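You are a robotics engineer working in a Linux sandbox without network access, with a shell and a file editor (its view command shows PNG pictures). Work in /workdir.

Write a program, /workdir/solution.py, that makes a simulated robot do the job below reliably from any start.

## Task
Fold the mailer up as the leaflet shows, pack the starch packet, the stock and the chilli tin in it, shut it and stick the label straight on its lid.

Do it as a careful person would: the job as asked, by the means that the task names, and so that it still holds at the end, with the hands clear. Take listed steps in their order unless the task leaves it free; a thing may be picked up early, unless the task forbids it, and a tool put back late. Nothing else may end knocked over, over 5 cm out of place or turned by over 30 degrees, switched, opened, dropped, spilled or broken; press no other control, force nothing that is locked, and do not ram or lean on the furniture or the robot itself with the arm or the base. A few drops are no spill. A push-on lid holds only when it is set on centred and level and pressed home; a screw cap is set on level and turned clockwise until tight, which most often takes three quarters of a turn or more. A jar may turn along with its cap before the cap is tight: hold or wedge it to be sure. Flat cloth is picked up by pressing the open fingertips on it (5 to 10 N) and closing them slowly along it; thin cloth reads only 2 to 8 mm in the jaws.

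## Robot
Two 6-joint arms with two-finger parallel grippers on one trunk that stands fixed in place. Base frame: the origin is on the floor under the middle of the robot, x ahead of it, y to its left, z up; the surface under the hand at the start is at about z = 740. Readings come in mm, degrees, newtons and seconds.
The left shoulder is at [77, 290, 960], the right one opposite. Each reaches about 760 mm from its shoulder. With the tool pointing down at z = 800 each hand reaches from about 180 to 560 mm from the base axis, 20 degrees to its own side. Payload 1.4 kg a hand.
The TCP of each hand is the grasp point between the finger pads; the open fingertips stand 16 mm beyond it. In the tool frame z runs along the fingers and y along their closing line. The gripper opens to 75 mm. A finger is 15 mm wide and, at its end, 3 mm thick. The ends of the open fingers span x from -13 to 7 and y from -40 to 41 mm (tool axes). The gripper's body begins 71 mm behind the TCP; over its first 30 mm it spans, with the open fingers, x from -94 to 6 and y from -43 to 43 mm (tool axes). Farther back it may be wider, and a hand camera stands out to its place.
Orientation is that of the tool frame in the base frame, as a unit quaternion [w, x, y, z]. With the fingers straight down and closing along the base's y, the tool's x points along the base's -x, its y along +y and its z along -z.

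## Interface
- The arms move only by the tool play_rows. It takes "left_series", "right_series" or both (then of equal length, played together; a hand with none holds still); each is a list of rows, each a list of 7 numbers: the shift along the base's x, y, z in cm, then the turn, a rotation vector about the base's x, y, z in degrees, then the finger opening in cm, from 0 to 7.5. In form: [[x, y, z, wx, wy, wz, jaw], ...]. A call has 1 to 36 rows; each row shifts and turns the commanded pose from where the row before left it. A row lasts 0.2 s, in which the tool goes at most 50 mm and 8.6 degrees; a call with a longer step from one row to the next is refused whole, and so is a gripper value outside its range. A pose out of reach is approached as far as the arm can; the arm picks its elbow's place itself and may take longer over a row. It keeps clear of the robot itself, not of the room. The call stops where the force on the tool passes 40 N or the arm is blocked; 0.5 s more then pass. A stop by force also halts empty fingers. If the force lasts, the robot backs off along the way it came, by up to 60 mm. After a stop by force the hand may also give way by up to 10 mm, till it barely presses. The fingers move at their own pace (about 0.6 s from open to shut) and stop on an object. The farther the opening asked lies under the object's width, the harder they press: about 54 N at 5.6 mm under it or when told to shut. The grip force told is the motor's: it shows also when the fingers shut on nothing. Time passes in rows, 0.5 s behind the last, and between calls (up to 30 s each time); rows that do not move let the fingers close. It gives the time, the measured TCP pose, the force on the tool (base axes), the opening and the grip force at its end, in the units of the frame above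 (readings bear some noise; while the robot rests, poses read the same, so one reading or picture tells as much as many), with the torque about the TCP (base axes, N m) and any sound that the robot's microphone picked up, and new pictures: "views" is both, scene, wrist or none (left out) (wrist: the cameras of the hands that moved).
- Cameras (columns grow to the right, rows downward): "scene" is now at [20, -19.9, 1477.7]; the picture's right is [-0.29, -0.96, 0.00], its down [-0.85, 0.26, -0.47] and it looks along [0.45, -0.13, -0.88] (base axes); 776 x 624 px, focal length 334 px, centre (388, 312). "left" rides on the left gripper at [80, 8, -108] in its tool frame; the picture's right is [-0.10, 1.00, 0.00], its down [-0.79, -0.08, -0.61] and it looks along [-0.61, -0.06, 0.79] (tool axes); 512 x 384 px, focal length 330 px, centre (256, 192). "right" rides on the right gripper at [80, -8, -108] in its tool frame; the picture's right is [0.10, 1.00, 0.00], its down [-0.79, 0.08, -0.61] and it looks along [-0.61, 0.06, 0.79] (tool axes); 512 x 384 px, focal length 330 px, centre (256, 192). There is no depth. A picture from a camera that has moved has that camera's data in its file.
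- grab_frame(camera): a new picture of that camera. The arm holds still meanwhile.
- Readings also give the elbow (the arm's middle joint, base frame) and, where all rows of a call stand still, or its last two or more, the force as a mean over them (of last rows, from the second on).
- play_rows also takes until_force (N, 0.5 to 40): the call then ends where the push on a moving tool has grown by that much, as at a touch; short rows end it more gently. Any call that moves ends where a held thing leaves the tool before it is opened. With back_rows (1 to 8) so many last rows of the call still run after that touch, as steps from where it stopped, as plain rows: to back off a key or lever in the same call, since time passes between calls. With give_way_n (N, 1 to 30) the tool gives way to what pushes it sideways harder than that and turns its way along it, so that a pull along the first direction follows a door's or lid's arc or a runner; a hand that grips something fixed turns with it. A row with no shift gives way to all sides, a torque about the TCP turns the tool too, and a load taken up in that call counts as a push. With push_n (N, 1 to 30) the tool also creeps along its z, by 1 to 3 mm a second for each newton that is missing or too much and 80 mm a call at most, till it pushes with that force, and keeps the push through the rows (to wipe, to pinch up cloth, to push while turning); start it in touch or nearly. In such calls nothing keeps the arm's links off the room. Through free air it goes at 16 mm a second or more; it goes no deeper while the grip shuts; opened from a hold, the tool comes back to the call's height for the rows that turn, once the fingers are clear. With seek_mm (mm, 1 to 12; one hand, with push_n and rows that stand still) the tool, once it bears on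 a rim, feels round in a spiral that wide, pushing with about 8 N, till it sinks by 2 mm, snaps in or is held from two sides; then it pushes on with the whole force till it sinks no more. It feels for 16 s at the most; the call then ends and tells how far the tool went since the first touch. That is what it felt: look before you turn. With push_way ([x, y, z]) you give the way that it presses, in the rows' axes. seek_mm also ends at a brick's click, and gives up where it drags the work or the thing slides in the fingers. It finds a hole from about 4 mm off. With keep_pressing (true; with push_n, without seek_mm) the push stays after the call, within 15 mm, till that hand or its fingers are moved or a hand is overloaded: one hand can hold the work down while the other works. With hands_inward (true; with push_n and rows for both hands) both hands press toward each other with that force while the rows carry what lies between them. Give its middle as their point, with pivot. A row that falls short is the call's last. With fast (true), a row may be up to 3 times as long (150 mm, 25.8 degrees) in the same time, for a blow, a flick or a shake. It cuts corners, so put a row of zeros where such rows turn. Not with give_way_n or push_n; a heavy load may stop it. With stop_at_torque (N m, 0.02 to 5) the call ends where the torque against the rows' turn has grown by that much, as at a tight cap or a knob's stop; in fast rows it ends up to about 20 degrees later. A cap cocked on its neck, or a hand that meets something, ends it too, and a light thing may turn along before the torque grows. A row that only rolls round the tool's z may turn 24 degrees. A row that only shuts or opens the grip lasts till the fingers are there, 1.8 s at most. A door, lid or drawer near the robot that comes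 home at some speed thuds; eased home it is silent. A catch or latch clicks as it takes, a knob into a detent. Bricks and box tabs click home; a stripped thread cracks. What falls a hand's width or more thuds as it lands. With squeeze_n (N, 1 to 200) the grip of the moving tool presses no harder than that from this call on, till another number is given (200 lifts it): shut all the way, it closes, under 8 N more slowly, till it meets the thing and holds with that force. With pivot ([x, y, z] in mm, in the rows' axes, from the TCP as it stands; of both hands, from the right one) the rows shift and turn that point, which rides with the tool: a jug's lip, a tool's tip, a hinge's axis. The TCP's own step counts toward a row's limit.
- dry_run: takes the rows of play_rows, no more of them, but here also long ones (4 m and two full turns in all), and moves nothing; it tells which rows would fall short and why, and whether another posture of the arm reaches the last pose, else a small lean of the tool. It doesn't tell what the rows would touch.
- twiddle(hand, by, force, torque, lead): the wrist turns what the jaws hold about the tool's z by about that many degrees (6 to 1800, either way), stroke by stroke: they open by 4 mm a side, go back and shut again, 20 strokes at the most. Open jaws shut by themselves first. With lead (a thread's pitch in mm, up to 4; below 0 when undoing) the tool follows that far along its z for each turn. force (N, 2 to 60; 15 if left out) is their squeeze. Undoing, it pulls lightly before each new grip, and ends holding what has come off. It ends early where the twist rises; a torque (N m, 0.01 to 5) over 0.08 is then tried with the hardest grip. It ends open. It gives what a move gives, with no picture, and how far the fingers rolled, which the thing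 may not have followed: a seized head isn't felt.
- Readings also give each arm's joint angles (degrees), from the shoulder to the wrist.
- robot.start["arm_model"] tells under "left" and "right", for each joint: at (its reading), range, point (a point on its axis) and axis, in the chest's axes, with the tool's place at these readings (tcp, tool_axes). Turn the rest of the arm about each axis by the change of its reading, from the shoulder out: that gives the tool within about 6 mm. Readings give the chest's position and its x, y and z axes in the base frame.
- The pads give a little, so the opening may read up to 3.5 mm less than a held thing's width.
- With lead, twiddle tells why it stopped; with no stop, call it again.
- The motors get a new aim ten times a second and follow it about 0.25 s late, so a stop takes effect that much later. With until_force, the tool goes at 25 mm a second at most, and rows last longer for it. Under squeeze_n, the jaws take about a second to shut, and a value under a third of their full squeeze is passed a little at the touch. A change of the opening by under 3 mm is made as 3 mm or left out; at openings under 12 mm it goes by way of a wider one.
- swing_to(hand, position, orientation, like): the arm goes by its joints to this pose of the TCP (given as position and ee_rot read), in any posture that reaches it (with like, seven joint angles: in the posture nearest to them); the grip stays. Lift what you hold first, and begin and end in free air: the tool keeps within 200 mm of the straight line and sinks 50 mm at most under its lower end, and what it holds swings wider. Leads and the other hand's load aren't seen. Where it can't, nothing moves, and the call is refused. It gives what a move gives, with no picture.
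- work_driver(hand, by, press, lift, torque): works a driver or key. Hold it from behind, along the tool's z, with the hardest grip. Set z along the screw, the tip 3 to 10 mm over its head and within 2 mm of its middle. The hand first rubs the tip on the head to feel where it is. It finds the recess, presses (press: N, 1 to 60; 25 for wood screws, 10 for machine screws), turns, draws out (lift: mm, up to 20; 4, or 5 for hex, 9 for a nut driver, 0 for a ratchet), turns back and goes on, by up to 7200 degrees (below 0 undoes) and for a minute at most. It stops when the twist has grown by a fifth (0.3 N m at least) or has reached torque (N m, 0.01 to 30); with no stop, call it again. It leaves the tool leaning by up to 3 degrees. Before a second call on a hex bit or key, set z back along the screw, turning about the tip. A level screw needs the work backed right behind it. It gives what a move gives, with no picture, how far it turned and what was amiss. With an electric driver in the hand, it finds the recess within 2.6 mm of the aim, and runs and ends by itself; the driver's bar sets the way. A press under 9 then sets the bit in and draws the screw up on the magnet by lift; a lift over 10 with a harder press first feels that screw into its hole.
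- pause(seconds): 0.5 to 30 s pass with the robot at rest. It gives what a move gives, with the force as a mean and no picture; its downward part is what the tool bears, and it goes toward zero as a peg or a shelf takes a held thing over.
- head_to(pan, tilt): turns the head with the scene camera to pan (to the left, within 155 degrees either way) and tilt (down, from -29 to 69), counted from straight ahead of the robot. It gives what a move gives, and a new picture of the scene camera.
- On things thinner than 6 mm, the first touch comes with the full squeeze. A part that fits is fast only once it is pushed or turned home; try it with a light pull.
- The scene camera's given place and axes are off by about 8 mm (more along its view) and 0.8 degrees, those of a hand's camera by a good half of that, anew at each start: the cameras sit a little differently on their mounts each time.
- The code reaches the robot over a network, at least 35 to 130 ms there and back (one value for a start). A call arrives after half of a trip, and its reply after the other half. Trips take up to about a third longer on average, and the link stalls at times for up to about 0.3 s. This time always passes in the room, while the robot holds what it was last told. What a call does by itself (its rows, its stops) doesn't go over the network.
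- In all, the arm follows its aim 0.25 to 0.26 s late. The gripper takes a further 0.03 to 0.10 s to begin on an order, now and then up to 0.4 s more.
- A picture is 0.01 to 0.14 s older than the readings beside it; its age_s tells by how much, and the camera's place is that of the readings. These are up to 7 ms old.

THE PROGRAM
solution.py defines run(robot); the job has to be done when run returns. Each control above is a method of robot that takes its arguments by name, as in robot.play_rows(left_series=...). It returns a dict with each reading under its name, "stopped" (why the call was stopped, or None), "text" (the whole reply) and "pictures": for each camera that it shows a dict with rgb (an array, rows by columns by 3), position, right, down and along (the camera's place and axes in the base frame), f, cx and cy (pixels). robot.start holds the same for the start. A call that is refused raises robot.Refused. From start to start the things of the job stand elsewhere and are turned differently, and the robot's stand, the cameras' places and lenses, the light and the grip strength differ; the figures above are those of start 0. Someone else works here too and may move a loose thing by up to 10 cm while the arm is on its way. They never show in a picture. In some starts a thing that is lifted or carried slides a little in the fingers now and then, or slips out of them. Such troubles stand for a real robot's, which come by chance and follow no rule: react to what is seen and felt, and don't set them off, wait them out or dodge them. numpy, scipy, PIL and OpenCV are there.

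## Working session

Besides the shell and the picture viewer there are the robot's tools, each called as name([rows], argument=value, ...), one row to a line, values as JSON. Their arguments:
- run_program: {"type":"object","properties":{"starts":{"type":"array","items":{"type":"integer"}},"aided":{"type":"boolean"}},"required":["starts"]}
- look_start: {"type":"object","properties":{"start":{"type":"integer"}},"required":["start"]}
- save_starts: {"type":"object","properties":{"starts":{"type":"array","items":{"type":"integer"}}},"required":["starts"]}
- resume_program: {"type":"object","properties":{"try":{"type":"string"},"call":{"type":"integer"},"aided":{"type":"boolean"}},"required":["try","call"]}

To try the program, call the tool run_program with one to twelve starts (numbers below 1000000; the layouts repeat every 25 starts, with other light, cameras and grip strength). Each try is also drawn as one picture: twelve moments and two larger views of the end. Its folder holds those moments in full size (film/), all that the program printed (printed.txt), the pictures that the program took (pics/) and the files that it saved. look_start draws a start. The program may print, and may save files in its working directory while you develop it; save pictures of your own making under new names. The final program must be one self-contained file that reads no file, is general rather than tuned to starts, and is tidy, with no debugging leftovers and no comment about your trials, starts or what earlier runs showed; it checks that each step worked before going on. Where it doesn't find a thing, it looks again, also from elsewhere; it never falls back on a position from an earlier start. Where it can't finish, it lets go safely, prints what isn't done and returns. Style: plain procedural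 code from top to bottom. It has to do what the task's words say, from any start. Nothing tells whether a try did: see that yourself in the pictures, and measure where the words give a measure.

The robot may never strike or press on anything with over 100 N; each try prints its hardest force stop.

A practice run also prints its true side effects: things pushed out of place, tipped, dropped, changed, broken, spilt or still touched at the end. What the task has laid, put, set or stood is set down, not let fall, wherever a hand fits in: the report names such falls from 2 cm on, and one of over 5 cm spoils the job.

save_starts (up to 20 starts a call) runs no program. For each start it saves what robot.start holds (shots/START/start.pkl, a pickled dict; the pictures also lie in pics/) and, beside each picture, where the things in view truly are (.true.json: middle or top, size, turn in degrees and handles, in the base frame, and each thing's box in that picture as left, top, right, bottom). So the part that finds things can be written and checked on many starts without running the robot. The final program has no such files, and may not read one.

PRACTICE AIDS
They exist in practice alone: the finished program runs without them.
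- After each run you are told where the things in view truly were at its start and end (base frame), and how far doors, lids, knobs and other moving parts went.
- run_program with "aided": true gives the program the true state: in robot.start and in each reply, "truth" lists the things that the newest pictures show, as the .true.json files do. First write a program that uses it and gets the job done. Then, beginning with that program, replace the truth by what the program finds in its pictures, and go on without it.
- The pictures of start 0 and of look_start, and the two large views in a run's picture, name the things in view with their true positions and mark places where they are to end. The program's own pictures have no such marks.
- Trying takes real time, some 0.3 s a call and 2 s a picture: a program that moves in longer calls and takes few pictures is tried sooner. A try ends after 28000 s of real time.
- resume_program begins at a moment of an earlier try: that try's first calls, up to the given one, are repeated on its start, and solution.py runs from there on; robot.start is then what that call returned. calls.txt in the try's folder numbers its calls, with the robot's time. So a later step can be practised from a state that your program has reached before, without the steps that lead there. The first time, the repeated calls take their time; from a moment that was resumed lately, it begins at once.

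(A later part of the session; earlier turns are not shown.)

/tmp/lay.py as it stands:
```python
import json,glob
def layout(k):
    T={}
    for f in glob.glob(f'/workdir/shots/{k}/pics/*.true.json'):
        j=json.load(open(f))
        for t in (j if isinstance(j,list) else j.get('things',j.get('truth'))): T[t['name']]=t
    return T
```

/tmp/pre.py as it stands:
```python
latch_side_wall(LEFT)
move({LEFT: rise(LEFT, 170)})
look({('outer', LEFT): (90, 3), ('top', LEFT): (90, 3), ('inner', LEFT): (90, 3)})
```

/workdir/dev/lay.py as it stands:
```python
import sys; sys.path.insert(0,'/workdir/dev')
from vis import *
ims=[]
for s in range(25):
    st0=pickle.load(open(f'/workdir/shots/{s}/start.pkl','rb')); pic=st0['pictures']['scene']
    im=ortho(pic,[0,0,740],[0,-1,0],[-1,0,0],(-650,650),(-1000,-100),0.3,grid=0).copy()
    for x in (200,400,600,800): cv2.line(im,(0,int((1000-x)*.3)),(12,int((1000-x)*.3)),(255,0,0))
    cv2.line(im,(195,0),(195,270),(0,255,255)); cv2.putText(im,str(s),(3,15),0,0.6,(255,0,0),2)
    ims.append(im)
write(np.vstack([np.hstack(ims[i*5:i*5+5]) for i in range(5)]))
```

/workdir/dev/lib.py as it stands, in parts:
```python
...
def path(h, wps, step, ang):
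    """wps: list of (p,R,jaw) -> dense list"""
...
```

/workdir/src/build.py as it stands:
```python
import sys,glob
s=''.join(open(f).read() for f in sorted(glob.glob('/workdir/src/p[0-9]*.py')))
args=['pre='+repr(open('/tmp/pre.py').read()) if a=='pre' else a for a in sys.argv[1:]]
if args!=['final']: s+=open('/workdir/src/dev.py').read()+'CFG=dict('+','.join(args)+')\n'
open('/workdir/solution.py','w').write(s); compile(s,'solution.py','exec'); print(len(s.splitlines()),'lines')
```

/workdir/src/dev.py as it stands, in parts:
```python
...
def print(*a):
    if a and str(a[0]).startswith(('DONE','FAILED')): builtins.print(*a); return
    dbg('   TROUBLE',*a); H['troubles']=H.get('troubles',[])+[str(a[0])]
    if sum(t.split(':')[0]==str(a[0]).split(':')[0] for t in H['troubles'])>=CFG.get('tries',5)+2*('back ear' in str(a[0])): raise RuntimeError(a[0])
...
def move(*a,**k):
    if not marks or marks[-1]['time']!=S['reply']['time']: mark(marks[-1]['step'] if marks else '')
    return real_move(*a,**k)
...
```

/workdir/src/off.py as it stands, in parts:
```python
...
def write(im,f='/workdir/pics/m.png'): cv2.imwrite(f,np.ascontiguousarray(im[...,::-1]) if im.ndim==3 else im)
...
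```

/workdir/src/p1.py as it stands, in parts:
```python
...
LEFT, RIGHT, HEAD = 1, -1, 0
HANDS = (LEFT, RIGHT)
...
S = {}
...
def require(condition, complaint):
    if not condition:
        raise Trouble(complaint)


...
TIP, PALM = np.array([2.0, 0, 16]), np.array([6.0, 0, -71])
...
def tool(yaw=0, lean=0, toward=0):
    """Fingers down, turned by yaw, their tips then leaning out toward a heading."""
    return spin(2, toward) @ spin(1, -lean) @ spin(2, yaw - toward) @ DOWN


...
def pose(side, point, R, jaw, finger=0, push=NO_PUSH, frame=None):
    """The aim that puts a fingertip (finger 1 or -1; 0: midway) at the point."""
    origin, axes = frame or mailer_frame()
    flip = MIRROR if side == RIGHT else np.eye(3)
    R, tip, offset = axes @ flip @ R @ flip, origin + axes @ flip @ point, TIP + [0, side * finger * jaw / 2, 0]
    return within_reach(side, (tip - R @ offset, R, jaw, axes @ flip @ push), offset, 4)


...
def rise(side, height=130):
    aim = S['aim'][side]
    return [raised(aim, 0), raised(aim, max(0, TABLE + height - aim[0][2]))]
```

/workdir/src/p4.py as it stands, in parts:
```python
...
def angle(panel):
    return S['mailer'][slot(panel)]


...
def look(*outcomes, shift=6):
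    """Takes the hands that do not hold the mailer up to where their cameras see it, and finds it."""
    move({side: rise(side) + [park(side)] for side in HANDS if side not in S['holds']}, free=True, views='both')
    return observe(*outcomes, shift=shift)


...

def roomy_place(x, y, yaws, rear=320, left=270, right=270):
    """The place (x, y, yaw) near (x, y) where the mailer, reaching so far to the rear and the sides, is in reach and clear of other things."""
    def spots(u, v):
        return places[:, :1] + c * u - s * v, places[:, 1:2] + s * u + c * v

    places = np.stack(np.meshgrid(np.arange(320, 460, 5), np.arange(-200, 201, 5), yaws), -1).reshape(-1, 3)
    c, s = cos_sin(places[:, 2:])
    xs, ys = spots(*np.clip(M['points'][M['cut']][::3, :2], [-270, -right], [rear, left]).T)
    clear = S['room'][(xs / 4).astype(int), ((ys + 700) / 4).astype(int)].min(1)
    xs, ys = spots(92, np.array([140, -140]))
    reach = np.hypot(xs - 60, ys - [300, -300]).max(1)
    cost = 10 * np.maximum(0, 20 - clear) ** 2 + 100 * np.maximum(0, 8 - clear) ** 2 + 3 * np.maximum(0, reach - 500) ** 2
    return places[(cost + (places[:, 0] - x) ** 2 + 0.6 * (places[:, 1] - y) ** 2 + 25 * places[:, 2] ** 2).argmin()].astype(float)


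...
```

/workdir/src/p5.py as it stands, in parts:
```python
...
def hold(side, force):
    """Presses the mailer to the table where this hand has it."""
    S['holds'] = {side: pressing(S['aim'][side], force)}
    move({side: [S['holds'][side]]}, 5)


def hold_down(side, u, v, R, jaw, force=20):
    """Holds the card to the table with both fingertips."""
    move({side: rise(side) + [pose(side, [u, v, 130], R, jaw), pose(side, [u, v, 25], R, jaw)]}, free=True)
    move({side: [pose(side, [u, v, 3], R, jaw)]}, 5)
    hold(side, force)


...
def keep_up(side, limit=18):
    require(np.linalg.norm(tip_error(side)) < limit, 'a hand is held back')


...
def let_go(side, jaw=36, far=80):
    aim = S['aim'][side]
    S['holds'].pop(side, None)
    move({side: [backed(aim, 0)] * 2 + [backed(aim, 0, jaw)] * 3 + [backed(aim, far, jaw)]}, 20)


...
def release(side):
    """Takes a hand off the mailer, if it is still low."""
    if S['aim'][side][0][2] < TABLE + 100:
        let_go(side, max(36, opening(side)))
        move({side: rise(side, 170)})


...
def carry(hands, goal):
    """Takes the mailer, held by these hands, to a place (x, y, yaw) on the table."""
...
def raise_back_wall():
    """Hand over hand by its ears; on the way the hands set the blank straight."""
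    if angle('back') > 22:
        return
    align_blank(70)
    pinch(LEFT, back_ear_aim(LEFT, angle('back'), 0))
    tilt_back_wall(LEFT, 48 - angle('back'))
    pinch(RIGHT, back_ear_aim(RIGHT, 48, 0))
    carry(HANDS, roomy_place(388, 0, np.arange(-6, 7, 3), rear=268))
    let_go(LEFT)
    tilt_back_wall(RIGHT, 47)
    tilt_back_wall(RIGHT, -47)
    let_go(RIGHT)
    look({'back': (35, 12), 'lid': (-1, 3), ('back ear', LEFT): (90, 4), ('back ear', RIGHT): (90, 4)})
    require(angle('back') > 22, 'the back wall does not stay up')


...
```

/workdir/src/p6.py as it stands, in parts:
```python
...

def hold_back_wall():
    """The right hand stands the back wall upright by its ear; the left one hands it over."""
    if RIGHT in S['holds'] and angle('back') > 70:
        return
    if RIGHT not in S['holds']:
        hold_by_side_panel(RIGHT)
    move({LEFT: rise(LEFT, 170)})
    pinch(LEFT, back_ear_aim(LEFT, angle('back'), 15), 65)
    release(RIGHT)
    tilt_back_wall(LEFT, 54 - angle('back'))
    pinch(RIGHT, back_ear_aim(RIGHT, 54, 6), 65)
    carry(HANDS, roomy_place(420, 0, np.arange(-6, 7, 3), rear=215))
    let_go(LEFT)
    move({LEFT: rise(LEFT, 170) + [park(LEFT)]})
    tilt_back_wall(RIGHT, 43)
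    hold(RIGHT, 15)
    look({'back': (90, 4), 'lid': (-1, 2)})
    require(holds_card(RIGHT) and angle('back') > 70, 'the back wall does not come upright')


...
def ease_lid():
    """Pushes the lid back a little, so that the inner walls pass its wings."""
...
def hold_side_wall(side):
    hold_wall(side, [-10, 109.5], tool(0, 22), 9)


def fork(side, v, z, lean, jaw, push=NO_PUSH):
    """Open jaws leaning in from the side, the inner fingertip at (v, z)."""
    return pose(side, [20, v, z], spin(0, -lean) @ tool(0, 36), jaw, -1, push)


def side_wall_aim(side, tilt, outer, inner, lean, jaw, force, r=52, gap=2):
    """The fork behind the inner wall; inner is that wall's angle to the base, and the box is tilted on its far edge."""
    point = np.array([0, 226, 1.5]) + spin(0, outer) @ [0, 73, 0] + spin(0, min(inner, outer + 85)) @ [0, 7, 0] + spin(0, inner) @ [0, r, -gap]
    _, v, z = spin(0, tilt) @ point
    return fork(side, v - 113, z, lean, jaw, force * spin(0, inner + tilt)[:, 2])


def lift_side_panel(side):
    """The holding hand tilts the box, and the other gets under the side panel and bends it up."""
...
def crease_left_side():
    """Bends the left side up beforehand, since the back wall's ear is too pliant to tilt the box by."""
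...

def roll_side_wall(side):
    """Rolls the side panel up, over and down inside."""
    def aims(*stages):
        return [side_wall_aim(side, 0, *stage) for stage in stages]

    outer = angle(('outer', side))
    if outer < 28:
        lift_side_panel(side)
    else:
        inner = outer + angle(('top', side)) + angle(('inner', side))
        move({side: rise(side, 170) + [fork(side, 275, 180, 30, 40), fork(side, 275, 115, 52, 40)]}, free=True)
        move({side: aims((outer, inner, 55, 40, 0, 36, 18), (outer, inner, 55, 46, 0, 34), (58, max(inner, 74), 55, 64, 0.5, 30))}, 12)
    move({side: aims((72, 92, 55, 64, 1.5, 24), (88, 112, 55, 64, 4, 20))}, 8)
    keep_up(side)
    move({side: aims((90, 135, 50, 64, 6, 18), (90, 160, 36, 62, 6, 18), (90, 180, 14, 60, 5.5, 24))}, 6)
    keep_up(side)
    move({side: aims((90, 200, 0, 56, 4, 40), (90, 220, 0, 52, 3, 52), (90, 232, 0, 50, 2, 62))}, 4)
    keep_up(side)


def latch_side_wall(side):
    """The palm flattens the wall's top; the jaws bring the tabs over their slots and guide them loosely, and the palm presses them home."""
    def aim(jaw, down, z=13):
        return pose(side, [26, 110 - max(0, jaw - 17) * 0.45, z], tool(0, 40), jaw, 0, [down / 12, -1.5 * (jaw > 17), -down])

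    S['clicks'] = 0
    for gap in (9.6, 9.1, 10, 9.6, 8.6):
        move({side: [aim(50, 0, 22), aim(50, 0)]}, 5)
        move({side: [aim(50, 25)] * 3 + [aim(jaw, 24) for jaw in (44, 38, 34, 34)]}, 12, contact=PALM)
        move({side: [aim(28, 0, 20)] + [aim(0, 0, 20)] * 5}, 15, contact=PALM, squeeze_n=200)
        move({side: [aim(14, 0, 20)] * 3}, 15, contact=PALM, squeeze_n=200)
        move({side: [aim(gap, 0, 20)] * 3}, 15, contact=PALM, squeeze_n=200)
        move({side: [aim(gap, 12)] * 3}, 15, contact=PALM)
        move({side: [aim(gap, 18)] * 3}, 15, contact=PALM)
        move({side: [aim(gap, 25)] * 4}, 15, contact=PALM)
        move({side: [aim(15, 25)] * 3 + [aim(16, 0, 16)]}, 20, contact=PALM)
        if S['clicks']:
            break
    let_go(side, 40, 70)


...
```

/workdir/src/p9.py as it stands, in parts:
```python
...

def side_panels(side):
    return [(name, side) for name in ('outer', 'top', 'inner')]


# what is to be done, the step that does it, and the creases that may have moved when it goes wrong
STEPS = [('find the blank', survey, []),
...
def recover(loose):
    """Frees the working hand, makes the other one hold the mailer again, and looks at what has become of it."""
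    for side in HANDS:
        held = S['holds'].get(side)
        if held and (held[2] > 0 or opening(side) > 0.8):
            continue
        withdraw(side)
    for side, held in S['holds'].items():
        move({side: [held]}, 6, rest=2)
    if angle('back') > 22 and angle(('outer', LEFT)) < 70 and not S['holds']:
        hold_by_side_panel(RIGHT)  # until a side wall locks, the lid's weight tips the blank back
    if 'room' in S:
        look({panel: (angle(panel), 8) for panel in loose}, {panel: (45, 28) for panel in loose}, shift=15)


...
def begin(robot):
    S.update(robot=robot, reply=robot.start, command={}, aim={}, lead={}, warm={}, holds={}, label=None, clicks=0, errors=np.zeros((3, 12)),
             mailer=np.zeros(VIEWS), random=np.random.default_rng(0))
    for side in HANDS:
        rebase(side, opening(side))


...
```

```bash
cd /workdir; python3 - <<'E'
s=open('src/p6.py').read()
old=s[s.index('def roll_side_wall'):]
new='''def roll_side_wall(side):
    """Rolls the side panel up, over and down inside; one that has sprung back part of the way is taken from above."""
    def aims(*stages):
        return [side_wall_aim(side, 0, *stage) for stage in stages]

    outer, bend = angle(('outer', side)), angle(('top', side)) + angle(('inner', side))
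    if outer > 35 and bend > 70:
        move({side: rise(side, 170) + [fork(side, 150, 170, 36, 72), fork(side, 150, 110, 36, 72)]}, free=True)
        move({side: [fork(side, 140, 96, 36, 72), fork(side, 90, 96, 36, 72), fork(side, 62, 96, 36, 72, [0, -2, 0]), fork(side, 60, 72, 15, 64, [0, -2, -2])]}, 6)
    else:
        if outer < 28:
            lift_side_panel(side)
        else:
            move({side: rise(side, 170) + [fork(side, 275, 180, 30, 40), fork(side, 275, 115, 52, 40)]}, free=True)
            move({side: aims((outer, outer + bend, 55, 40, 0, 36, 18), (outer, outer + bend, 55, 46, 0, 34), (58, max(outer + bend, 74), 55, 64, 0.5, 30))}, 12)
        move({side: aims((72, 92, 55, 64, 1.5, 24), (88, 112, 55, 64, 4, 20))}, 8)
        keep_up(side)
        move({side: aims((90, 135, 50, 64, 6, 18), (90, 160, 36, 62, 6, 18), (90, 180, 14, 60, 5.5, 24))}, 6)
        keep_up(side)
        move({side: aims((90, 200, 0, 56, 4, 40))}, 4)
    move({side: aims((90, 220, 0, 52, 3, 52), (90, 232, 0, 50, 2, 62))}, 4)
    keep_up(side)


def latch_side_wall(side):
    """The palm flattens the wall's top; the jaws bring the tabs over their slots and guide them loosely, and the palm presses them home."""
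    def aim(jaw, down, z=13):
        return pose(side, [26, 110 - max(0, jaw - 17) * 0.45, z], tool(0, 40), jaw, 0, [down / 12, -1.5 * (jaw > 17), -down])

    S['clicks'] = 0
    for gap in (9.1, 9.2, 8.8, 9.4, 9, 8.5, 9.3):
        try:
            move({side: [aim(50, 0, 22), aim(50, 0)]}, 5)
            move({side: [aim(50, 25)] * 3 + [aim(jaw, 24) for jaw in (44, 38, 34, 34)]}, 12, contact=PALM)
            move({side: [aim(28, 0, 20)] + [aim(0, 0, 20)] * 5 + [aim(14, 0, 20)] * 4}, 15, contact=PALM, squeeze_n=200)
            move({side: [aim(gap, 0, 20)] * 3 + [aim(gap, 25)] * 4}, 12, contact=PALM)
            move({side: [aim(15, 25)] * 3 + [aim(16, 0, 16)]}, 20, contact=PALM)
        except Trouble:
            hold_on()
        if S['clicks']:
            S['locked'].add(side)
            break
    let_go(side, 40, 70)


def fold_side_wall(side):
    outer, top, inner = side_panels(side)
    if side not in S['locked']:
        if side == LEFT:
            if angle(outer) < 28:
                crease_left_side()
            hold_back_wall()
            if angle('lid') > -5:
                ease_lid()
        elif LEFT not in S['holds']:
            hold_side_wall(LEFT)
            carry([LEFT], roomy_place(410, 65, [0], rear=90, left=125))  # leaves the right forearm room beside the table
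            hold(LEFT, 12)
            look()
        roll_side_wall(side)
        latch_side_wall(side)
        move({side: rise(side, 170)})
    look({outer: (90, 3), top: (90, 3), inner: (90, 3), ('front ear', side): (90, 1), ('outer', -side): (10, 8) if side == LEFT else (90, 2)},
         {outer: (55, 20), top: (45, 20), inner: (65, 20)})
    if angle(outer) < 80:
        S['locked'].discard(side)
    require(side in S['locked'], 'a side wall does not lock')
    if LEFT in S['holds']:
        carry([LEFT], roomy_place(368, 0, [0], rear=80, left=185, right=185))
    release(-side)
    look({'back': (88, 10), 'front': (89, 4)})
    require(angle('back') > 80, 'the back wall falls back')
'''
s=s.replace(old,new)
s=s.replace('''def hold_back_wall():''','''def side_panels(side):
    return [(name, side) for name in ('outer', 'top', 'inner')]


def hold_back_wall():''')
open('src/p6.py','w').write(s)
s=open('src/p9.py').read()
s=s.replace('''def side_panels(side):
    return [(name, side) for name in ('outer', 'top', 'inner')]


''','')
s=s.replace('''    for side, held in S['holds'].items():
        move({side: [held]}, 6, rest=2)
''','''    hold_on()
''')
s=s.replace("holds={}, label=None","holds={}, locked=set(), label=None")
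open('src/p9.py','w').write(s)
s=open('src/p5.py').read()
s=s.replace('''def hold_down(''','''def hold_on():
    """Presses again after a stop, which eases both hands."""
    for side, held in S['holds'].items():
        move({side: [held]}, 6, rest=2)


def hold_down(''')
s=s.replace("carry(HANDS, roomy_place(388, 0, np.arange(-6, 7, 3), rear=268))","carry(HANDS, roomy_place(388, 0, np.arange(-6, 7, 3), rear=268, nearest=385))")
open('src/p5.py','w').write(s)
s=open('src/p4.py').read()
s=s.replace("left=270, right=270):","left=270, right=270, nearest=320):").replace("np.arange(320, 460, 5)","np.arange(nearest, 460, 5)")
open('src/p4.py','w').write(s)
E
grep -n "latch\|TROUBLE\|see\|BAD" runs/083_start113/dbg.txt | sed -n '/#17[0-9]/,$p' | cut -c1-150 | head -20;  grep -n "latch\|TROUBLE\|see\|BAD" runs/083_start104/dbg.txt | tail -8| cut -c1-150; python3 /tmp/lay.py 2>&1 | head -5
```

```text
193:#170 fold_side_wall/latch_side_wall:1133 L[22 112 12]e[-1 3 -1]F[-4 -1 28]w8.8 M[2 1 0] LT=66 LI=114
194:#171 fold_side_wall/latch_side_wall:1133 L[21 113 11]e[-2 3 -2]F[-5 -1 27]w9 M[3 1 0] LT=67 LI=113
195:#172 fold_side_wall/latch_side_wall:1133 L[21 113 11]e[-2 3 -2]F[-3 0 28]w9 M[3 1 0] LT=68 LI=112
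196:#173 fold_side_wall/latch_side_wall:1134 L[28 108 21]e[5 -1 5]F[0 -1 -1]w15 M[3 1 0] LO=90 LT=72 LI=102
197:#174 latch_side_wall/let_go:755 L[-13 111 75]e[5 0 5]F[4 -1 -1]w40 M[1 0 1] LFE=87 LO=76 LT=43 LI=74
200:   see q=0.77 at [416.   8.   1.] err[-1.3 -0.5  0.5] RO-8 1.3s
201:   TROUBLE fold the left side wall: a side wall does not lock
205:   see q=0.78 at [416.   6.   1.] err[-1.8 -1.8  0.4] LT-9 RO-9 2.5s
211:   TROUBLE fold the left side wall: a hand is held back
216:   see q=0.76 at [431.   5.  -5.] err[-1.1 -0.9  0.4] RO-8 1.1s
220:   TROUBLE fold the left side wall: a hand is held back
11:   see q=0.65 [ 407.3 -105.4    4.4]
19:   see q=0.52 at [396. -89.   1.] err[2.5 1.3 0.2]  0.7s
32:   see q=0.72 at [394. -90.   0.] err[-0.1  0.4  0.1]  1.6s
45:   see q=0.55 at [395. -92.   1.] err[-0.5  0.5 -0.3]  7.4s
58:   see q=0.68 at [359. -72.   4.] err[ 0.2  0.  -0.2]  1.3s
89:   TROUBLE raise the front wall: a pose is out of reach
100:   TROUBLE raise the front wall: a pose is out of reach
107:   TROUBLE raise the front wall: a pose is out of reach
```

```bash
cd /workdir; sed -n 197,206p runs/083_start113/dbg.txt | cut -c1-150; python3 src/build.py "until='pack the starch packet'" override=False tries=3 "pics=('latch','roll')"
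```

```text
#174 latch_side_wall/let_go:755 L[-13 111 75]e[5 0 5]F[4 -1 -1]w40 M[1 0 1] LFE=87 LO=76 LT=43 LI=74
#175 fold_side_wall:1157 L[-18 110 161]e[1 0 5]F[0 1 -2]w40 M[1 0 1] LI=72
#176 fold_side_wall/look:642 L[-46 216 184]e[2 0 4]F[-1 -1 -1]w48 M[1 0 1]
   see q=0.77 at [416.   8.   1.] err[-1.3 -0.5  0.5] RO-8 1.3s
   TROUBLE fold the left side wall: a side wall does not lock
#177 recover/withdraw:767 L[-47 216 184]e[-1 0 0]F[-2 0 -1]w48 M[1 1 0]
#178 recover:1649 R[27 -112 35]e[-1 -4 -3]F[-1 0 14]w2.0 M[1 1 0]
#179 recover/look:642 L[-53 214 179]e[0 0 -1]F[5 0 2]w48 M[1 1 0]
   see q=0.78 at [416.   6.   1.] err[-1.8 -1.8  0.4] LT-9 RO-9 2.5s
#180 fold_side_wall/roll_side_wall:1111 L[15 286 97]e[-1 1 -2]F[0 -1 2]w38 M[2 2 0]
1798 lines
```

resume_program(try="083_start113", call=176, aided=true)

```text
start 113: the program ran to its end; ended at 624 s after 53 calls; force stops 0; side effects: none; picture: runs/088_start113/film.png
truly, at the start (base frame, mm): mailer middle [450.0, 161.0, 741.0], turned -61.0 degrees; starch packet middle [507.0, 504.0, 754.0], turned -91.0 degrees; mailer inside top [454.0, 163.0, 743.0], turned -61.0 degrees; stock middle [596.0, 498.0, 754.0], turned -91.0 degrees; chilli tin middle [416.0, 511.0, 754.0], turned -94.0 degrees; label middle [488.0, -295.0, 815.0], turned -103.0 degrees; label feeder middle [523.0, -303.0, 777.0], turned -103.0 degrees; mailer left inner wall middle [339.0, 362.0, 741.0], turned to 0.0 degrees (shut 90.0, open 0.0); mailer left wall top middle [358.0, 327.0, 741.0], turned to 0.0 degrees (shut 90.0, open 0.0); mailer left outer wall middle [378.0, 292.0, 741.0], turned to 0.0 degrees (shut 90.0, open 0.0); mailer left front ear middle [299.0, 235.0, 741.0], turned to -0.0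 degrees (shut 90.0, open 0.0); mailer left back ear middle [468.0, 328.0, 741.0], turned to 0.0 degrees (shut 90.0, open 0.0); mailer right front ear middle [432.0, -6.0, 741.0], turned to -0.0 degrees (shut 90.0, open 0.0); mailer right inner wall middle [561.0, -39.0, 741.0], turned to 0.0 degrees (shut 90.0, open 0.0); mailer right wall top middle [542.0, -5.0, 741.0], turned to 0.0 degrees (shut 90.0, open 0.0); mailer front wall middle [365.0, 114.0, 741.0], turned to 0.0 degrees (shut 90.0, open 0.0)
truly, at the end (base frame, mm): mailer middle [372.0, 3.0, 741.0], turned -89.0 degrees; starch packet middle [507.0, 504.0, 754.0], turned -91.0 degrees; mailer inside top [376.0, 3.0, 743.0], turned -89.0 degrees; stock middle [596.0, 498.0, 754.0], turned -91.0 degrees; chilli tin middle [416.0, 511.0, 754.0], turned -94.0 degrees; label middle [488.0, -295.0, 815.0], turned -103.0 degrees; mailer left lid wing middle [440.0, 133.0, 874.0], turned to -1.2 degrees (shut 90.0, open 0.0); mailer right lid wing middle [444.0, -126.0, 874.0], turned to 0.2 degrees (shut 90.0, open 0.0); mailer left wall top middle [370.0, 113.0, 815.0], turned to 88.8 degrees (shut 90.0, open 0.0); mailer right wall top middle [374.0, -108.0, 815.0], turned to 90.3 degrees (shut 90.0, open 0.0); mailer left front ear middle [335.0, 112.0, 777.0], turned to 89.5 degrees (shut 90.0, open 0.0); mailer left outer wall middle [369.0, 116.0, 778.0], turned to 89.6 degrees (shut 90.0, open 0.0); mailer right front ear middle [339.0, -108.0, 777.0], turned to 89.5 degrees (shut 90.0, open 0.0); mailer left inner wall middle [370.0, 109.0, 779.0], turned to 90.6 degrees (shut 90.0, open 0.0); mailer right outer wall middle [374.0, -111.0, 778.0], turned to 89.6 degrees (shut 90.0, open 0.0);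 mailer right inner wall middle [374.0, -104.0, 779.0], turned to 89.1 degrees (shut 90.0, open 0.0)
truly, parts that move: mailer left inner wall turns from 90 (shut) to 0 (open) degrees: 0 at the start, 0 to 121.7 on the way, 90.6 at the end; mailer left wall top turns from 90 (shut) to 0 (open) degrees: 0 at the start, 0 to 90.7 on the way, 88.8 at the end; mailer left outer wall turns from 90 (shut) to 0 (open) degrees: 0 at the start, 0 to 90.5 on the way, 89.6 at the end; mailer left front ear turns from 90 (shut) to 0 (open) degrees: -0 at the start, -0 to 89.9 on the way, 89.5 at the end; mailer left back ear turns from 90 (shut) to 0 (open) degrees: 0 at the start, 0 to 89.9 on the way, 89.5 at the end; mailer right front ear turns from 90 (shut) to 0 (open) degrees: -0 at the start, -0 to 91 on the way, 89.5 at the end; mailer right inner wall turns from 90 (shut) to 0 (open) degrees: 0 at the start, -1.8 to 109.5 on the way, 89.1 at the end; mailer right wall top turns from 90 (shut) to 0 (open) degrees: 0 at the start, -2.3 to 98.9 on the way, 90.3 at the end
DONE
```

```bash
cd /workdir; cat runs/088_start113/dbg.txt | sed 's/fold_side_wall\///' | sed -E 's/ (sta|sto|chi)\[[^]]*\]//g' | cut -c1-150
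```

```text
=== fold the left side wall: call 176 t=471.3
#177 roll_side_wall:1118 L[15 180 87]e[-3 1 -2]F[0 0 2]w72 R[27 -112 35]e[-1 -4 -3]F[0 -1 14]w2.0 M[1 1 0] FW=85 BW=91 LID=-7 LFE=87 LBE=89 LO=52 LT=4
#178 roll_side_wall:1119 L[18 89 60]e[-3 -2 -3]F[-2 2 0]w62 M[0 0 1] LO=84
#179 roll_side_wall:1131 L[22 95 27]e[1 3 0]F[-1 0 3]w50 M[0 0 1] LO=88 LT=35 LI=110.0
#180 latch_side_wall:1143 L[24 91 21]e[0 -5 8]F[-4 2 8]w50 M[1 0 0] LT=39 LI=106.5
#181 latch_side_wall:1144 L[27 100 25]e[7 -3 12]F[0 0 1]w33 R[30 -111 42]e[6 -3 4]F[0 0 0]w2.0 M[5 1 0]t1 LO=89 LT=61.0 LI=97.2
   STOPPED stopped in row 17 (left hand): the held thing left the tool; the commanded pose is now the measured one
#182 latch_side_wall:1144 L[24 100 18]e[1 -3 5]F[-4 -2 24]w33 R[27 -111 36]e[1 -2 -2]F[-2 -1 12]w2.0 M[2 1 0] LT=63.9 LI=94.7
#183 latch_side_wall:1145 L[25 108 20]e[2 -2 0]F[1 -1 -1]w15 M[2 1 0] LO=90 LT=66.7 LI=108.4
#184 latch_side_wall:1146 L[24 109 21]e[5 -1 8]F[-1 2 2]w10.0/1 R[30 -111 41]e[6 -2 3]F[0 0 1]w2.0 M[5 1 0]t1 LI=112.4
   STOPPED stopped in row 11 (left hand): the held thing left the tool; the commanded pose is now the measured one
#185 latch_side_wall:1146 L[19 113 9]e[-2 3 -4]F[-4 1 34]w10.6/16 R[27 -111 36]e[1 -2 -2]F[-1 -2 12]w2.0 M[3 1 0] LT=69.5 LI=108.4
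#186 latch_side_wall:1147 L[27 108 20]e[5 -1 4]F[0 0 1]w15 M[3 1 0]
#187 latch_side_wall:1143 L[24 89 21]e[2 -6 8]F[-5 4 9]w50 M[3 1 0] LO=87 LT=58 LI=88.7
#188 latch_side_wall:1144 L[22 101 14]e[0 -1 1]F[-4 -3 25]w33 M[3 1 0] LO=89 LT=87.4 LI=71.8
#189 latch_side_wall:1145 L[25 109 20]e[3 -2 0]F[2 -2 0]w14 M[3 0 0] LO=90 LT=69.1 LI=107.0
#190 latch_side_wall:1146 L[18 114 8]e[-4 3 -5]F[-4 0 31]w9.6/3 M[3 0 0] LT=90.7 LI=89.6
   >> heard click, click
#191 latch_side_wall:1147 L[25 109 18]e[3 -2 2]F[-2 0 3]w14 M[3 0 0] LO=90 LI=88.9
#192 latch_side_wall/let_go:761 L[-29 113 64]e[-5 2 -5]F[3 -2 0]w40 M[3 0 0]
#193 fold_side_wall:1172 L[-28 112 150]e[-5 2 -6]F[2 0 -2]w40 M[3 0 0]
#194 look:642 L[-61 219 175]e[-6 4 -5]F[-1 0 -1]w50 M[3 0 0] FW=88
   see q=0.79 at [418.   7.   1.] err[-1.4  0.1  0. ] RO-6 1.8s
#195 release/let_go:761 L[-64 216 175]e[-6 4 -5]F[-2 -1 -1]w50 R[-37 -109 86]e[-5 0 -4]F[2 2 -1]w36 M[0 2 -1]
#196 release:780 R[-38 -110 152]e[-6 -1 -6]F[0 0 -2]w36 M[0 2 -1]
#197 look:642 L[-54 212 180]e[0 0 0]F[-3 0 -1]w50 R[-53 -218 175]e[-7 -1 -5]F[-4 -1 -2]w50 M[0 2 -1]
   see q=0.75 at [416.   8.   0.] err[-2.8 -1.2  0.1]  1.1s
=== fold the right side wall: call 197 t=533.8
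#198 hold_side_wall/hold_wall:1060 L[-11 105 111]e[2 -3 1]F[0 0 2]w44 M[3 1 0]
#199 hold_side_wall/hold_wall:1061 L[-12 110 42]e[-1 0 0]F[-1 0 2]w8.6/59 R[-57 -216 175]e[-6 -1 -5]F[-2 -1 -1]w50 M[3 -1 1] LO=90 LT=89.8 LI=90.6
#200 hold_wall/hold:724 L[-14 110 40]e[-3 0 -2]F[0 -1 15]w8.6/59 M[3 -1 1]
#201 carry:800 L[-14 111 42]e[-1 -2 0]F[-3 0 3]w8.6/59 R[-47 -272 175]e[-6 -1 -5]F[-2 0 0]w50 M[-2 54 0]
#202 hold:724 L[-16 111 40]e[-2 -1 -2]F[2 -2 15]w8.6/59 M[4 -3 0]
#203 look:642 R[-54 -213 177]e[-1 0 -3]F[-1 0 -2]w50 M[4 -3 0] LO=90
   see q=0.76 at [412.  62.  -1.] err[-1.3 -0.  -0.6]  0.6s
#204 roll_side_wall/lift_side_panel:1089 L[-16 118 36]e[-2 2 0]F[-1 1 11]w8.6/59 R[-50 -230 177]e[-1 1 -3]F[-2 -1 -1]w50 M[0 18 0]t32 RO=-0
#205 roll_side_wall/lift_side_panel:1090 R[23 -318 125]e[1 1 3]F[1 0 1]w64 M[0 18 0]t32
#206 roll_side_wall/lift_side_panel:1092 R[22 -236 122]e[1 -1 1]F[-2 -2 3]w64 M[0 18 0]t32 RO=7
#207 roll_side_wall/lift_side_panel:1094 L[-16 110 40]e[-3 -2 -2]F[0 1 18]w8.6/59 R[18 -188 70]e[1 -1 0]F[0 -2 0]w64 M[1 0 1]t1 LO=90 RO=58 RT=4 RI=3
#208 roll_side_wall:1126 R[18 -125 74]e[1 1 0]F[-2 -5 3]w64 M[1 0 1] RO=90 RT=12 RI=9
#209 roll_side_wall:1128 R[17 -119 61]e[0 -7 -9]F[-1 -2 3]w61 M[1 0 1] LO=90 RFE=90 RO=90 RT=98.3
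#210 roll_side_wall:1130 R[19 -106 60]e[1 -10 -4]F[-1 -3 4]w55 M[1 0 1] RT=98.9 RI=19
#211 roll_side_wall:1131 R[19 -98 26]e[1 -6 -1]F[-3 -1 4]w49 M[1 0 1] RI=45
#212 latch_side_wall:1143 R[26 -91 21]e[2 5 8]F[-1 0 3]w50 M[1 1 1]
#213 latch_side_wall:1144 R[25 -103 12]e[1 0 -1]F[-2 1 23]w34 M[1 1 1] RO=90 RI=59
#214 latch_side_wall:1145 R[26 -112 20]e[3 -1 0]F[2 1 -1]w14 M[2 1 1] RT=69.5 RI=108.3
#215 latch_side_wall:1146 R[20 -117 9]e[-2 -5 -4]F[-3 -1 30]w10.2/6 M[2 1 1] RI=109.4
#216 latch_side_wall:1147 R[26 -110 19]e[3 1 3]F[1 1 0]w15 M[2 1 1] LO=90
#217 latch_side_wall:1143 R[26 -90 19]e[3 6 6]F[1 -1 4]w50 M[2 1 1]
#218 latch_side_wall:1144 R[26 -104 15]e[3 0 2]F[-4 1 24]w34 M[2 1 1] RT=69.9 RI=108.7
#219 latch_side_wall:1145 R[25 -114 19]e[2 -2 -1]F[0 2 -2]w14 M[2 1 1] RT=69.3 RI=109.5
#220 latch_side_wall:1146 R[24 -112 18]e[3 -1 5]F[-1 0 0]w9.4/4 M[3 0 1] RT=75.3 RI=104.8
   STOPPED stopped in row 4 (right hand): the held thing left the tool; the commanded pose is now the measured one
#221 latch_side_wall:1146 L[-14 111 40]e[0 -1 -2]F[-3 0 17]w8.6/59 R[19 -116 7]e[-3 -6 -6]F[-3 -1 28]w9.4/4 M[2 0 1] RT=90.3 RI=90.0
   >> heard click, click
#222 latch_side_wall:1147 R[26 -110 17]e[4 1 1]F[0 2 -1]w15 M[2 0 1] RO=90 RI=89.1
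#223 latch_side_wall/let_go:761 R[-24 -110 68]e[-1 0 -2]F[2 2 -1]w40 M[2 0 1]
#224 fold_side_wall:1172 R[-24 -110 155]e[-2 -1 -1]F[0 -1 -3]w40 M[2 0 1]
#225 look:642 R[-56 -215 179]e[0 0 -1]F[0 0 1]w50 M[3 0 1]
   see q=0.80 at [414.  63.  -0.] err[-1.1  1.1 -0.2]  1.8s
#226 carry:800 L[-15 108 42]e[1 -1 0]F[-2 2 2]w8.6/59 R[-15 -154 179]e[0 0 -1]F[-1 0 0]w50 M[-42 -61 1]
#227 release/let_go:761 L[-49 110 113]e[-4 1 -3]F[-1 1 -2]w36 M[2 2 1] LO=90 LT=88.8
#228 release:780 L[-49 109 152]e[-3 0 -3]F[2 0 -1]w36 M[2 2 1]
#229 look:642 L[-53 214 177]e[-4 0 -3]F[0 0 -1]w50 R[-57 -215 180]e[-1 1 0]F[2 1 1]w50 M[2 2 1]
   see q=0.77 at [371.   1.   1.] err[-1.8 -1.4 -0.1]  1.3s
RESULT DONE
```

```bash
cd /workdir; python3 - <<'E'
s=open('src/p6.py').read()
old=s[s.index('def latch_side_wall'):s.index('def fold_side_wall')]
new='''def latch_side_wall(side):
    """The palm flattens the wall's top, the jaws bring the tabs over their slots, and as they ease the palm presses them home."""
    def aim(jaw, down, z=13):
        return pose(side, [26, 110 - max(0, jaw - 17) * 0.45, z], tool(0, 40), jaw, 0, [down / 12, -1.5 * (jaw > 17), -down])

    S['clicks'] = 0
    for gap in (9, 9.1, 8.6, 9.2, 8.3, 9):
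        try:
            move({side: [aim(50, 0, 22), aim(50, 0)]}, 5)
            move({side: [aim(50, 25)] * 3 + [aim(jaw, 24) for jaw in (44, 38, 34, 34)]}, 12, contact=PALM)
            move({side: [aim(28, 0, 20)] + [aim(0, 0, 20)] * 5 + [aim(0, 23)]}, 15, contact=PALM, squeeze_n=200)
            for squeeze in (10, 6, 3):
                if not S['clicks']:
                    move({side: [aim(0, 24)] * 3}, contact=PALM, squeeze_n=squeeze)
            if not S['clicks']:
                move({side: [aim(0, 0, 20)] + [aim(14, 0, 20)] * 3 + [aim(gap, 0, 20)] * 4 + [aim(gap, 25)] * 4}, 12, contact=PALM, squeeze_n=200)
            move({side: [aim(15, 24)] * 4 + [aim(16, 0, 16)]}, 20, contact=PALM)
        except Trouble:
            hold_on()
        if S['clicks']:
            S['locked'].add(side)
            break
    let_go(side, 40, 70)


'''
open('src/p6.py','w').write(s.replace(old,new))
E
cat src/p3.py | sed -n 1,75p; cat /tmp/g2.py /tmp/t3.py /tmp/lay.py
```

```text
# ---------------------------------------------------------------- pictures

def tones(rgb):
    """Logarithm of the red, and of red over blue."""
    logs = cv2.log(rgb.astype(np.float32) + 8)
    return logs[..., 0], logs[..., 0] - logs[..., 2]


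def foreign_mask(rgb, warm):
    """Where the picture shows neither card nor wood."""
    red, warmth = tones(rgb)
    needed = warm - np.interp(red, [4.0, 4.8], [0.07, 0.2])
    return cv2.morphologyEx((cv2.blur(warmth, (3, 3)) < needed).astype(np.uint8), cv2.MORPH_OPEN, np.ones((3, 3), np.uint8))


def edge_maps(rgb):
    """Strength (0 to 1) of steps and grooves in eight directions, in a mix of colours that hides the wood's grain."""
    red, warmth = tones(rgb)
    plain = cv2.GaussianBlur(red + 0.6 * warmth, (0, 0), 0.9)
    gx, gy = (cv2.Sobel(plain, -1, 1 - i, i, scale=1 / 8) for i in (0, 1))
    gxx, gxy, gyy = (cv2.Sobel(plain, -1, 2 - i, i, scale=1 / 4) for i in (0, 1, 2))
    maps = []
    y, x = np.mgrid[-3:4, -3:4]
    for c, s in zip(*map(np.ndarray.tolist, cos_sin(np.arange(8) * 22.5))):
        line = np.maximum(0, 1 - np.abs(c * x + s * y)) * (np.hypot(x, y) < 3.7)
        line = (line / line.sum()).astype(np.float32)
        step, groove = (cv2.filter2D(g, -1, line) for g in (c * gx + s * gy, c * c * gxx + 2 * c * s * gxy + s * s * gyy))
        maps.append(step * step + 2 * np.maximum(groove, 0) ** 2)
    strongest = np.max(maps, 0)
    return maps / (cv2.dilate(strongest, np.ones((5, 5), np.uint8)) + 2 * cv2.blur(np.minimum(strongest, 4e-4), (15, 15)) + 1e-4)


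def project(view, points):
    local = (points - view['position']) @ view['axes']
    return view['centre'] + view['f'] * local[..., :2] / np.maximum(local[..., 2:], 1)


def true_camera(view, errors):
    """Position and axes of a view's camera, given the errors of its arm's joints (6) and of its mount (6)."""
    position, axes = view['told']
    if view['camera'] == HEAD:
        return position + errors[6:9], turn(errors[9:]) @ axes
    (p0, R0), (p1, R1) = (forward(view['camera'], view['joints'] + offsets)[:2] for offsets in (0, errors[:6]))
    return p1 + R1 @ (R0.T @ (position - p0) + errors[6:9]), R1 @ turn(errors[9:]) @ R0.T @ axes


def plain_view(camera):
    picture = S['reply']['pictures'][NAME[camera]]
    view = dict(camera=camera, rgb=picture['rgb'], f=picture['f'], centre=np.array([picture['cx'], picture['cy']]) - 0.5,
                told=(np.array(picture['position'], float), np.array([picture['right'], picture['down'], picture['along']], float).T),
                joints=camera and inverse(camera, *read_pose(camera)))
    view['position'], view['axes'] = true_camera(view, S['errors'][camera])
    view['pivot'] = view['position'] if camera == HEAD else measured(camera)[0]
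    return view


def edge_view(view):
    """The view, halved or cut to the table's middle, with its edge maps."""
    if view['camera'] == HEAD:
        corner = np.clip(project(view, np.array([450.0, 0, TABLE])) - [190, 160], 0, None).astype(int)
        view = dict(view, rgb=view['rgb'][corner[1]:corner[1] + 300, corner[0]:corner[0] + 380], centre=view['centre'] - corner)
    else:
        view = dict(view, rgb=cv2.resize(view['rgb'], None, fx=0.5, fy=0.5, interpolation=cv2.INTER_AREA), f=view['f'] / 2, centre=view['centre'] / 2 - 0.25)
    foreign = cv2.dilate(foreign_mask(view['rgb'], S['warm'][view['camera']]), np.ones((5, 5), np.uint8)) > 0
    foreign[[0, -1]] = foreign[:, [0, -1]] = True
    sharp = edge_maps(view['rgb']) * ~foreign
    broad = np.array([cv2.GaussianBlur(cv2.dilate(m, np.ones((3, 3), np.uint8)), (0, 0), 1.5) for m in sharp])
    return dict(view, sharp=sharp, fine=(sharp - 0.25) * ~foreign, broad=(broad - 0.25) * ~foreign)


def fresh_views():
    return [plain_view(camera) for camera, name in NAME.items() if name in S['reply']['pictures']]

import sys; sys.path.insert(0,'/workdir/src')
from off import *
G=pickle.load(open('/tmp/gset.pkl','rb')); ims=[]
for o in G:
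    if not o['step'].startswith('pack') or 'close_in' not in o['where']: continue
    name=o['step'][9:]; S.update(reply=o['r'],errors=o['errors'],warm=o['warm'])
    th=find_goods(name); t,e=o['gauge']; p=o['T'][name]['centre']; p=e[:2]+(spin(2,e[2]-t[2])@[p[0]-t[0],p[1]-t[1],0])[:2]
    err=None if th is None else th[0][0][:2]-p
    seek='seek' in o['where']
    if err is None or np.linalg.norm(err)>(18 if seek else 9):
        print(o['run'],o['n'],name,'seek' if seek else 'look',err,p.round())
        v=plain_view(LEFT); im=v['rgb'].copy()
        for c in patches(coloured(v,GOODS[name]['colour'])): cv2.polylines(im,[c],True,(255,255,0),1)
        cv2.putText(im,f"{o['run']} {o['n']}",(2,375),0,.6,(255,0,255),2); ims.append(cv2.resize(im,None,fx=.6,fy=.6,interpolation=cv2.INTER_AREA))
write(grid(ims[:20],5))
import sys; sys.path.insert(0,'/workdir/src'); sys.path.insert(0,'/tmp')
from off import *
from lay import *
S.update(errors=np.zeros((3,12)),mailer=np.zeros(VIEWS))
for k in range(25):
    T=layout(k); s=f'{k:2d} '
    for n in ('starch packet','stock'):
        c=np.array(T[n]['centre']); h=T[n]['yaw']+180
        s+=f" | {n[:3]} {c[:2].astype(int)} {h-90:+3.0f}"
        for d in (0,-180):
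            for lean in (26,15):
                R=spin(2,h+d)@tool(0,lean); a=([*c[:2],TABLE+8]-R@TIP,R,72,NO_PUSH)
                b=within_reach(LEFT,a,TIP,4); b2=within_reach(LEFT,backed(a,85),TIP,4)
                s+=f" {np.linalg.norm(turn_of(b[1]@R.T)):2.0f},{np.linalg.norm(turn_of(b2[1]@R.T)):2.0f}/{leeway(LEFT,b):3.0f}"
            s+=' :'
    print(s)
import json,glob
def layout(k):
    T={}
    for f in glob.glob(f'/workdir/shots/{k}/pics/*.true.json'):
        j=json.load(open(f))
        for t in (j if isinstance(j,list) else j.get('things',j.get('truth'))): T[t['name']]=t
    return T
```

```bash
cd /workdir; python3 /tmp/t3.py; python3 - <<'E'
import sys; sys.path.insert(0,'/tmp')
from lay import *
for k in range(25):
    T=layout(k); print(k,[ (n[:5],[int(a) for a in T[n]['centre'][:2]],T[n].get('yaw')) for n in T if n in('chilli tin','white goods tray','label')],end=' | ' if k%2==0 else '\n')
print(T['white goods tray'])
E
```

```text
 0  | sta [336 230] +11  0, 0/ -7  0, 0/  1 :  0, 0/ 36  0, 0/ 40 : | sto [425 241] +11  0, 0/ -0  0, 0/  7 :  0, 0/ 44  0, 0/ 48 :
 1  | sta [416 452] +13  0, 0/ 33  0, 0/ 38 :  0, 0/ 11  0, 0/ 17 : | sto [504 468] +13  0, 0/ 31  0, 0/ 36 :  0, 0/ 14  0, 0/ 20 :
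 2  | sta [488 336]  -7  0, 0/ 35  0, 0/ 40 :  0, 0/  9  0, 0/ 15 : | sto [575 320]  -7  0, 0/ 28  0, 0/ 25 :  1, 7/ 11  0, 3/ 17 :
 3  | sta [449 480]  -2  0, 0/ 52  0, 0/ 51 :  0, 1/ -6  0, 0/  0 : | sto [538 472]  -2  0, 0/ 41  0, 0/ 33 :  3,12/ -1  0, 4/  5 :
 4  | sta [442 284] -15  0, 0/ 36  0, 0/ 41 :  0, 0/  8  0, 0/ 15 : | sto [526 256] -15  0, 0/ 33  0, 0/ 38 :  0, 0/ 12  0, 0/ 18 :
 5  | sta [394 234] +21  0, 0/-12  0, 0/ -5 :  0, 0/ 47  0, 0/ 54 : | sto [478 262] +21  0, 0/ -5  0, 0/  1 :  0, 0/ 51  0, 0/ 53 :
 6  | sta [478 420]  -8  0, 0/ 49  0, 0/ 50 :  0, 1/ -3  0, 0/  3 : | sto [566 402]  -8  0, 0/ 36  0, 0/ 29 :  4,12/  2  0, 5/  8 :
 7  | sta [406 382] +10  0, 0/ 25  0, 0/ 31 :  0, 0/ 17  0, 0/ 24 : | sto [495 393] +10  0, 0/ 25  0, 0/ 30 :  0, 0/ 20  0, 0/ 25 :
 8  | sta [358 434]  -1  0, 0/ 46  0, 0/ 51 :  0, 0/ -6  0, 0/  2 : | sto [446 428]  -1  0, 0/ 44  0, 0/ 48 :  0, 0/  1  0, 0/  8 :
 9  | sta [410 423] -18  0, 0/ 54  0, 0/ 62 :  0, 0/-17  0, 0/-11 : | sto [493 391] -18  0, 0/ 56  0, 0/ 50 :  0, 4/ -9  0, 0/ -3 :
10  | sta [488 351]  -8  0, 0/ 39  0, 0/ 43 :  0, 0/  6  0, 0/ 12 : | sto [575 333]  -8  0, 0/ 30  0, 0/ 26 :  2, 8/ 10  0, 4/ 16 :
11  | sta [366 317]  +1  0, 0/ 22  0, 0/ 30 :  0, 0/ 18  0, 0/ 25 : | sto [455 314]  +1  0, 0/ 23  0, 0/ 29 :  0, 0/ 21  0, 0/ 27 :
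12  | sta [370 480] +21  0, 0/ 31  0, 0/ 37 :  0, 0/ 11  0, 0/ 18 : | sto [455 507] +21  0, 0/ 30  0, 0/ 35 :  0, 0/ 15  0, 0/ 21 :
13  | sta [507 504]  -1  0, 0/ 47  0, 0/ 39 :  0,11/ -4  0, 2/  1 : | sto [596 498]  -1  4, 6/ 15  8,10/ 13 : 18,27/ -3 12,18/  4 :
14  | sta [448 485]  -5  0, 0/ 56  0, 0/ 52 :  0, 3/-10  0, 0/ -4 : | sto [537 473]  -5  0, 0/ 43  0, 0/ 34 :  4,13/ -4  0, 4/  2 :
15  | sta [442 412] +22  0, 0/ 16  0, 0/ 22 :  0, 0/ 28  0, 0/ 33 : | sto [527 440] +22  0, 0/ 17  0, 0/ 22 :  0, 0/ 29  0, 0/ 32 :
16  | sta [443 329]  -2  0, 0/ 29  0, 0/ 34 :  0, 0/ 15  0, 0/ 21 : | sto [532 322]  -2  0, 0/ 28  0, 0/ 32 :  0, 0/ 18  0, 0/ 23 :
17  | sta [403 409]  -2  0, 0/ 43  0, 0/ 48 :  0, 0/  0  0, 0/  7 : | sto [491 401]  -2  0, 0/ 39  0, 0/ 43 :  0, 0/  6  0, 0/ 12 :
18  | sta [446 361]  +8  0, 0/ 23  0, 0/ 29 :  0, 0/ 21  0, 0/ 27 : | sto [535 369]  +8  0, 0/ 23  0, 0/ 28 :  0, 0/ 23  0, 0/ 27 :
19  | sta [446 482] +15  0, 0/ 34  0, 0/ 38 :  0, 0/ 11  0, 0/ 17 : | sto [533 501] +15  0, 0/ 27  0, 0/ 25 :  0, 7/  9  0, 2/ 19 :
20  | sta [381 365] -10  0, 0/ 44  0, 0/ 50 :  0, 0/ -2  0, 0/  5 : | sto [467 344] -10  0, 0/ 40  0, 0/ 44 :  0, 0/  5  0, 0/ 11 :
21  | sta [390 477]  -4  0, 0/ 57  0, 0/ 61 :  0, 0/-12  0, 0/ -5 : | sto [478 465]  -4  0, 0/ 51  0, 0/ 47 :  0, 4/ -5  0, 0/  1 :
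22  | sta [425 324]  +8  0, 0/ 17  0, 0/ 23 :  0, 0/ 26  0, 0/ 32 : | sto [514 332]  +8  0, 0/ 18  0, 0/ 24 :  0, 0/ 27  0, 0/ 32 :
23  | sta [423 454]  +0  0, 0/ 47  0, 0/ 51 :  0, 0/ -3  0, 0/  4 : | sto [512 449]  +0  0, 0/ 43  0, 0/ 40 :  0, 5/  3  0, 0/  9 :
24  | sta [444 391]  -1  0, 0/ 38  0, 0/ 42 :  0, 0/  6  0, 0/ 13 : | sto [532 385]  -1  0, 0/ 35  0, 0/ 37 :  0, 2/ 11  0, 0/ 16 :
0 [('chill', [246, 218], -82.0), ('label', [290, -497], -88.0), ('white', [333, 229], -82.0)] | 1 [('chill', [327, 436], -80.0), ('label', [372, -374], -75.0)]
2 [('chill', [398, 352], -100.0), ('label', [483, -454], -75.0), ('white', [485, 337], -100.0)] | 3 [('chill', [359, 489], -95.0), ('label', [405, -308], -86.0), ('white', [446, 480], -95.0)]
4 [('chill', [356, 313], -108.0), ('label', [427, -525], -74.0), ('white', [439, 285], -108.0)] | 5 [('chill', [307, 206], -72.0), ('label', [375, -459], -108.0), ('white', [391, 233], -72.0)]
6 [('chill', [389, 438], -101.0), ('label', [415, -334], -83.0), ('white', [475, 421], -101.0)] | 7 [('chill', [316, 370], -83.0), ('label', [415, -372], -76.0), ('white', [403, 381], -83.0)]
8 [('chill', [267, 441], -94.0), ('label', [303, -432], -66.0), ('white', [355, 435], -94.0)] | 9 [('chill', [325, 456], -111.0), ('label', [417, -340], -78.0)]
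10 [('chill', [399, 369], -101.0), ('label', [410, -459], -72.0), ('white', [485, 351], -101.0)] | 11 [('chill', [275, 320], -92.0), ('label', [364, -520], -89.0)]
12 [('chill', [284, 452], -72.0), ('label', [334, -302], -87.0)] | 13 [('chill', [416, 511], -94.0), ('label', [488, -295], -103.0), ('white', [504, 505], -94.0)]
14 [('chill', [358, 498], -98.0), ('label', [460, -298], -54.0)] | 15 [('chill', [356, 382], -71.0), ('label', [435, -371], -95.0), ('white', [440, 411], -71.0)]
16 [('chill', [353, 337], -95.0), ('label', [351, -449], -116.0)] | 17 [('chill', [312, 417], -95.0), ('label', [376, -357], -73.0)]
18 [('chill', [356, 354], -85.0), ('label', [349, -400], -88.0), ('white', [443, 361], -85.0)] | 19 [('chill', [357, 463], -78.0), ('label', [409, -362], -101.0), ('white', [443, 481], -78.0)]
20 [('chill', [292, 386], -103.0), ('label', [332, -421], -76.0)] | 21 [('chill', [299, 488], -97.0), ('label', [344, -311], -73.0)]
22 [('chill', [334, 316], -85.0), ('label', [342, -419], -86.0), ('white', [422, 324], -85.0)] | 23 [('chill', [332, 460], -93.0), ('label', [359, -351], -77.0), ('white', [420, 454], -93.0)]
24 [('chill', [353, 397], -94.0), ('label', [352, -352], -60.0)] | Traceback (most recent call last):
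  File "<stdin>", line 5, in <module>
KeyError: 'white goods tray'
```

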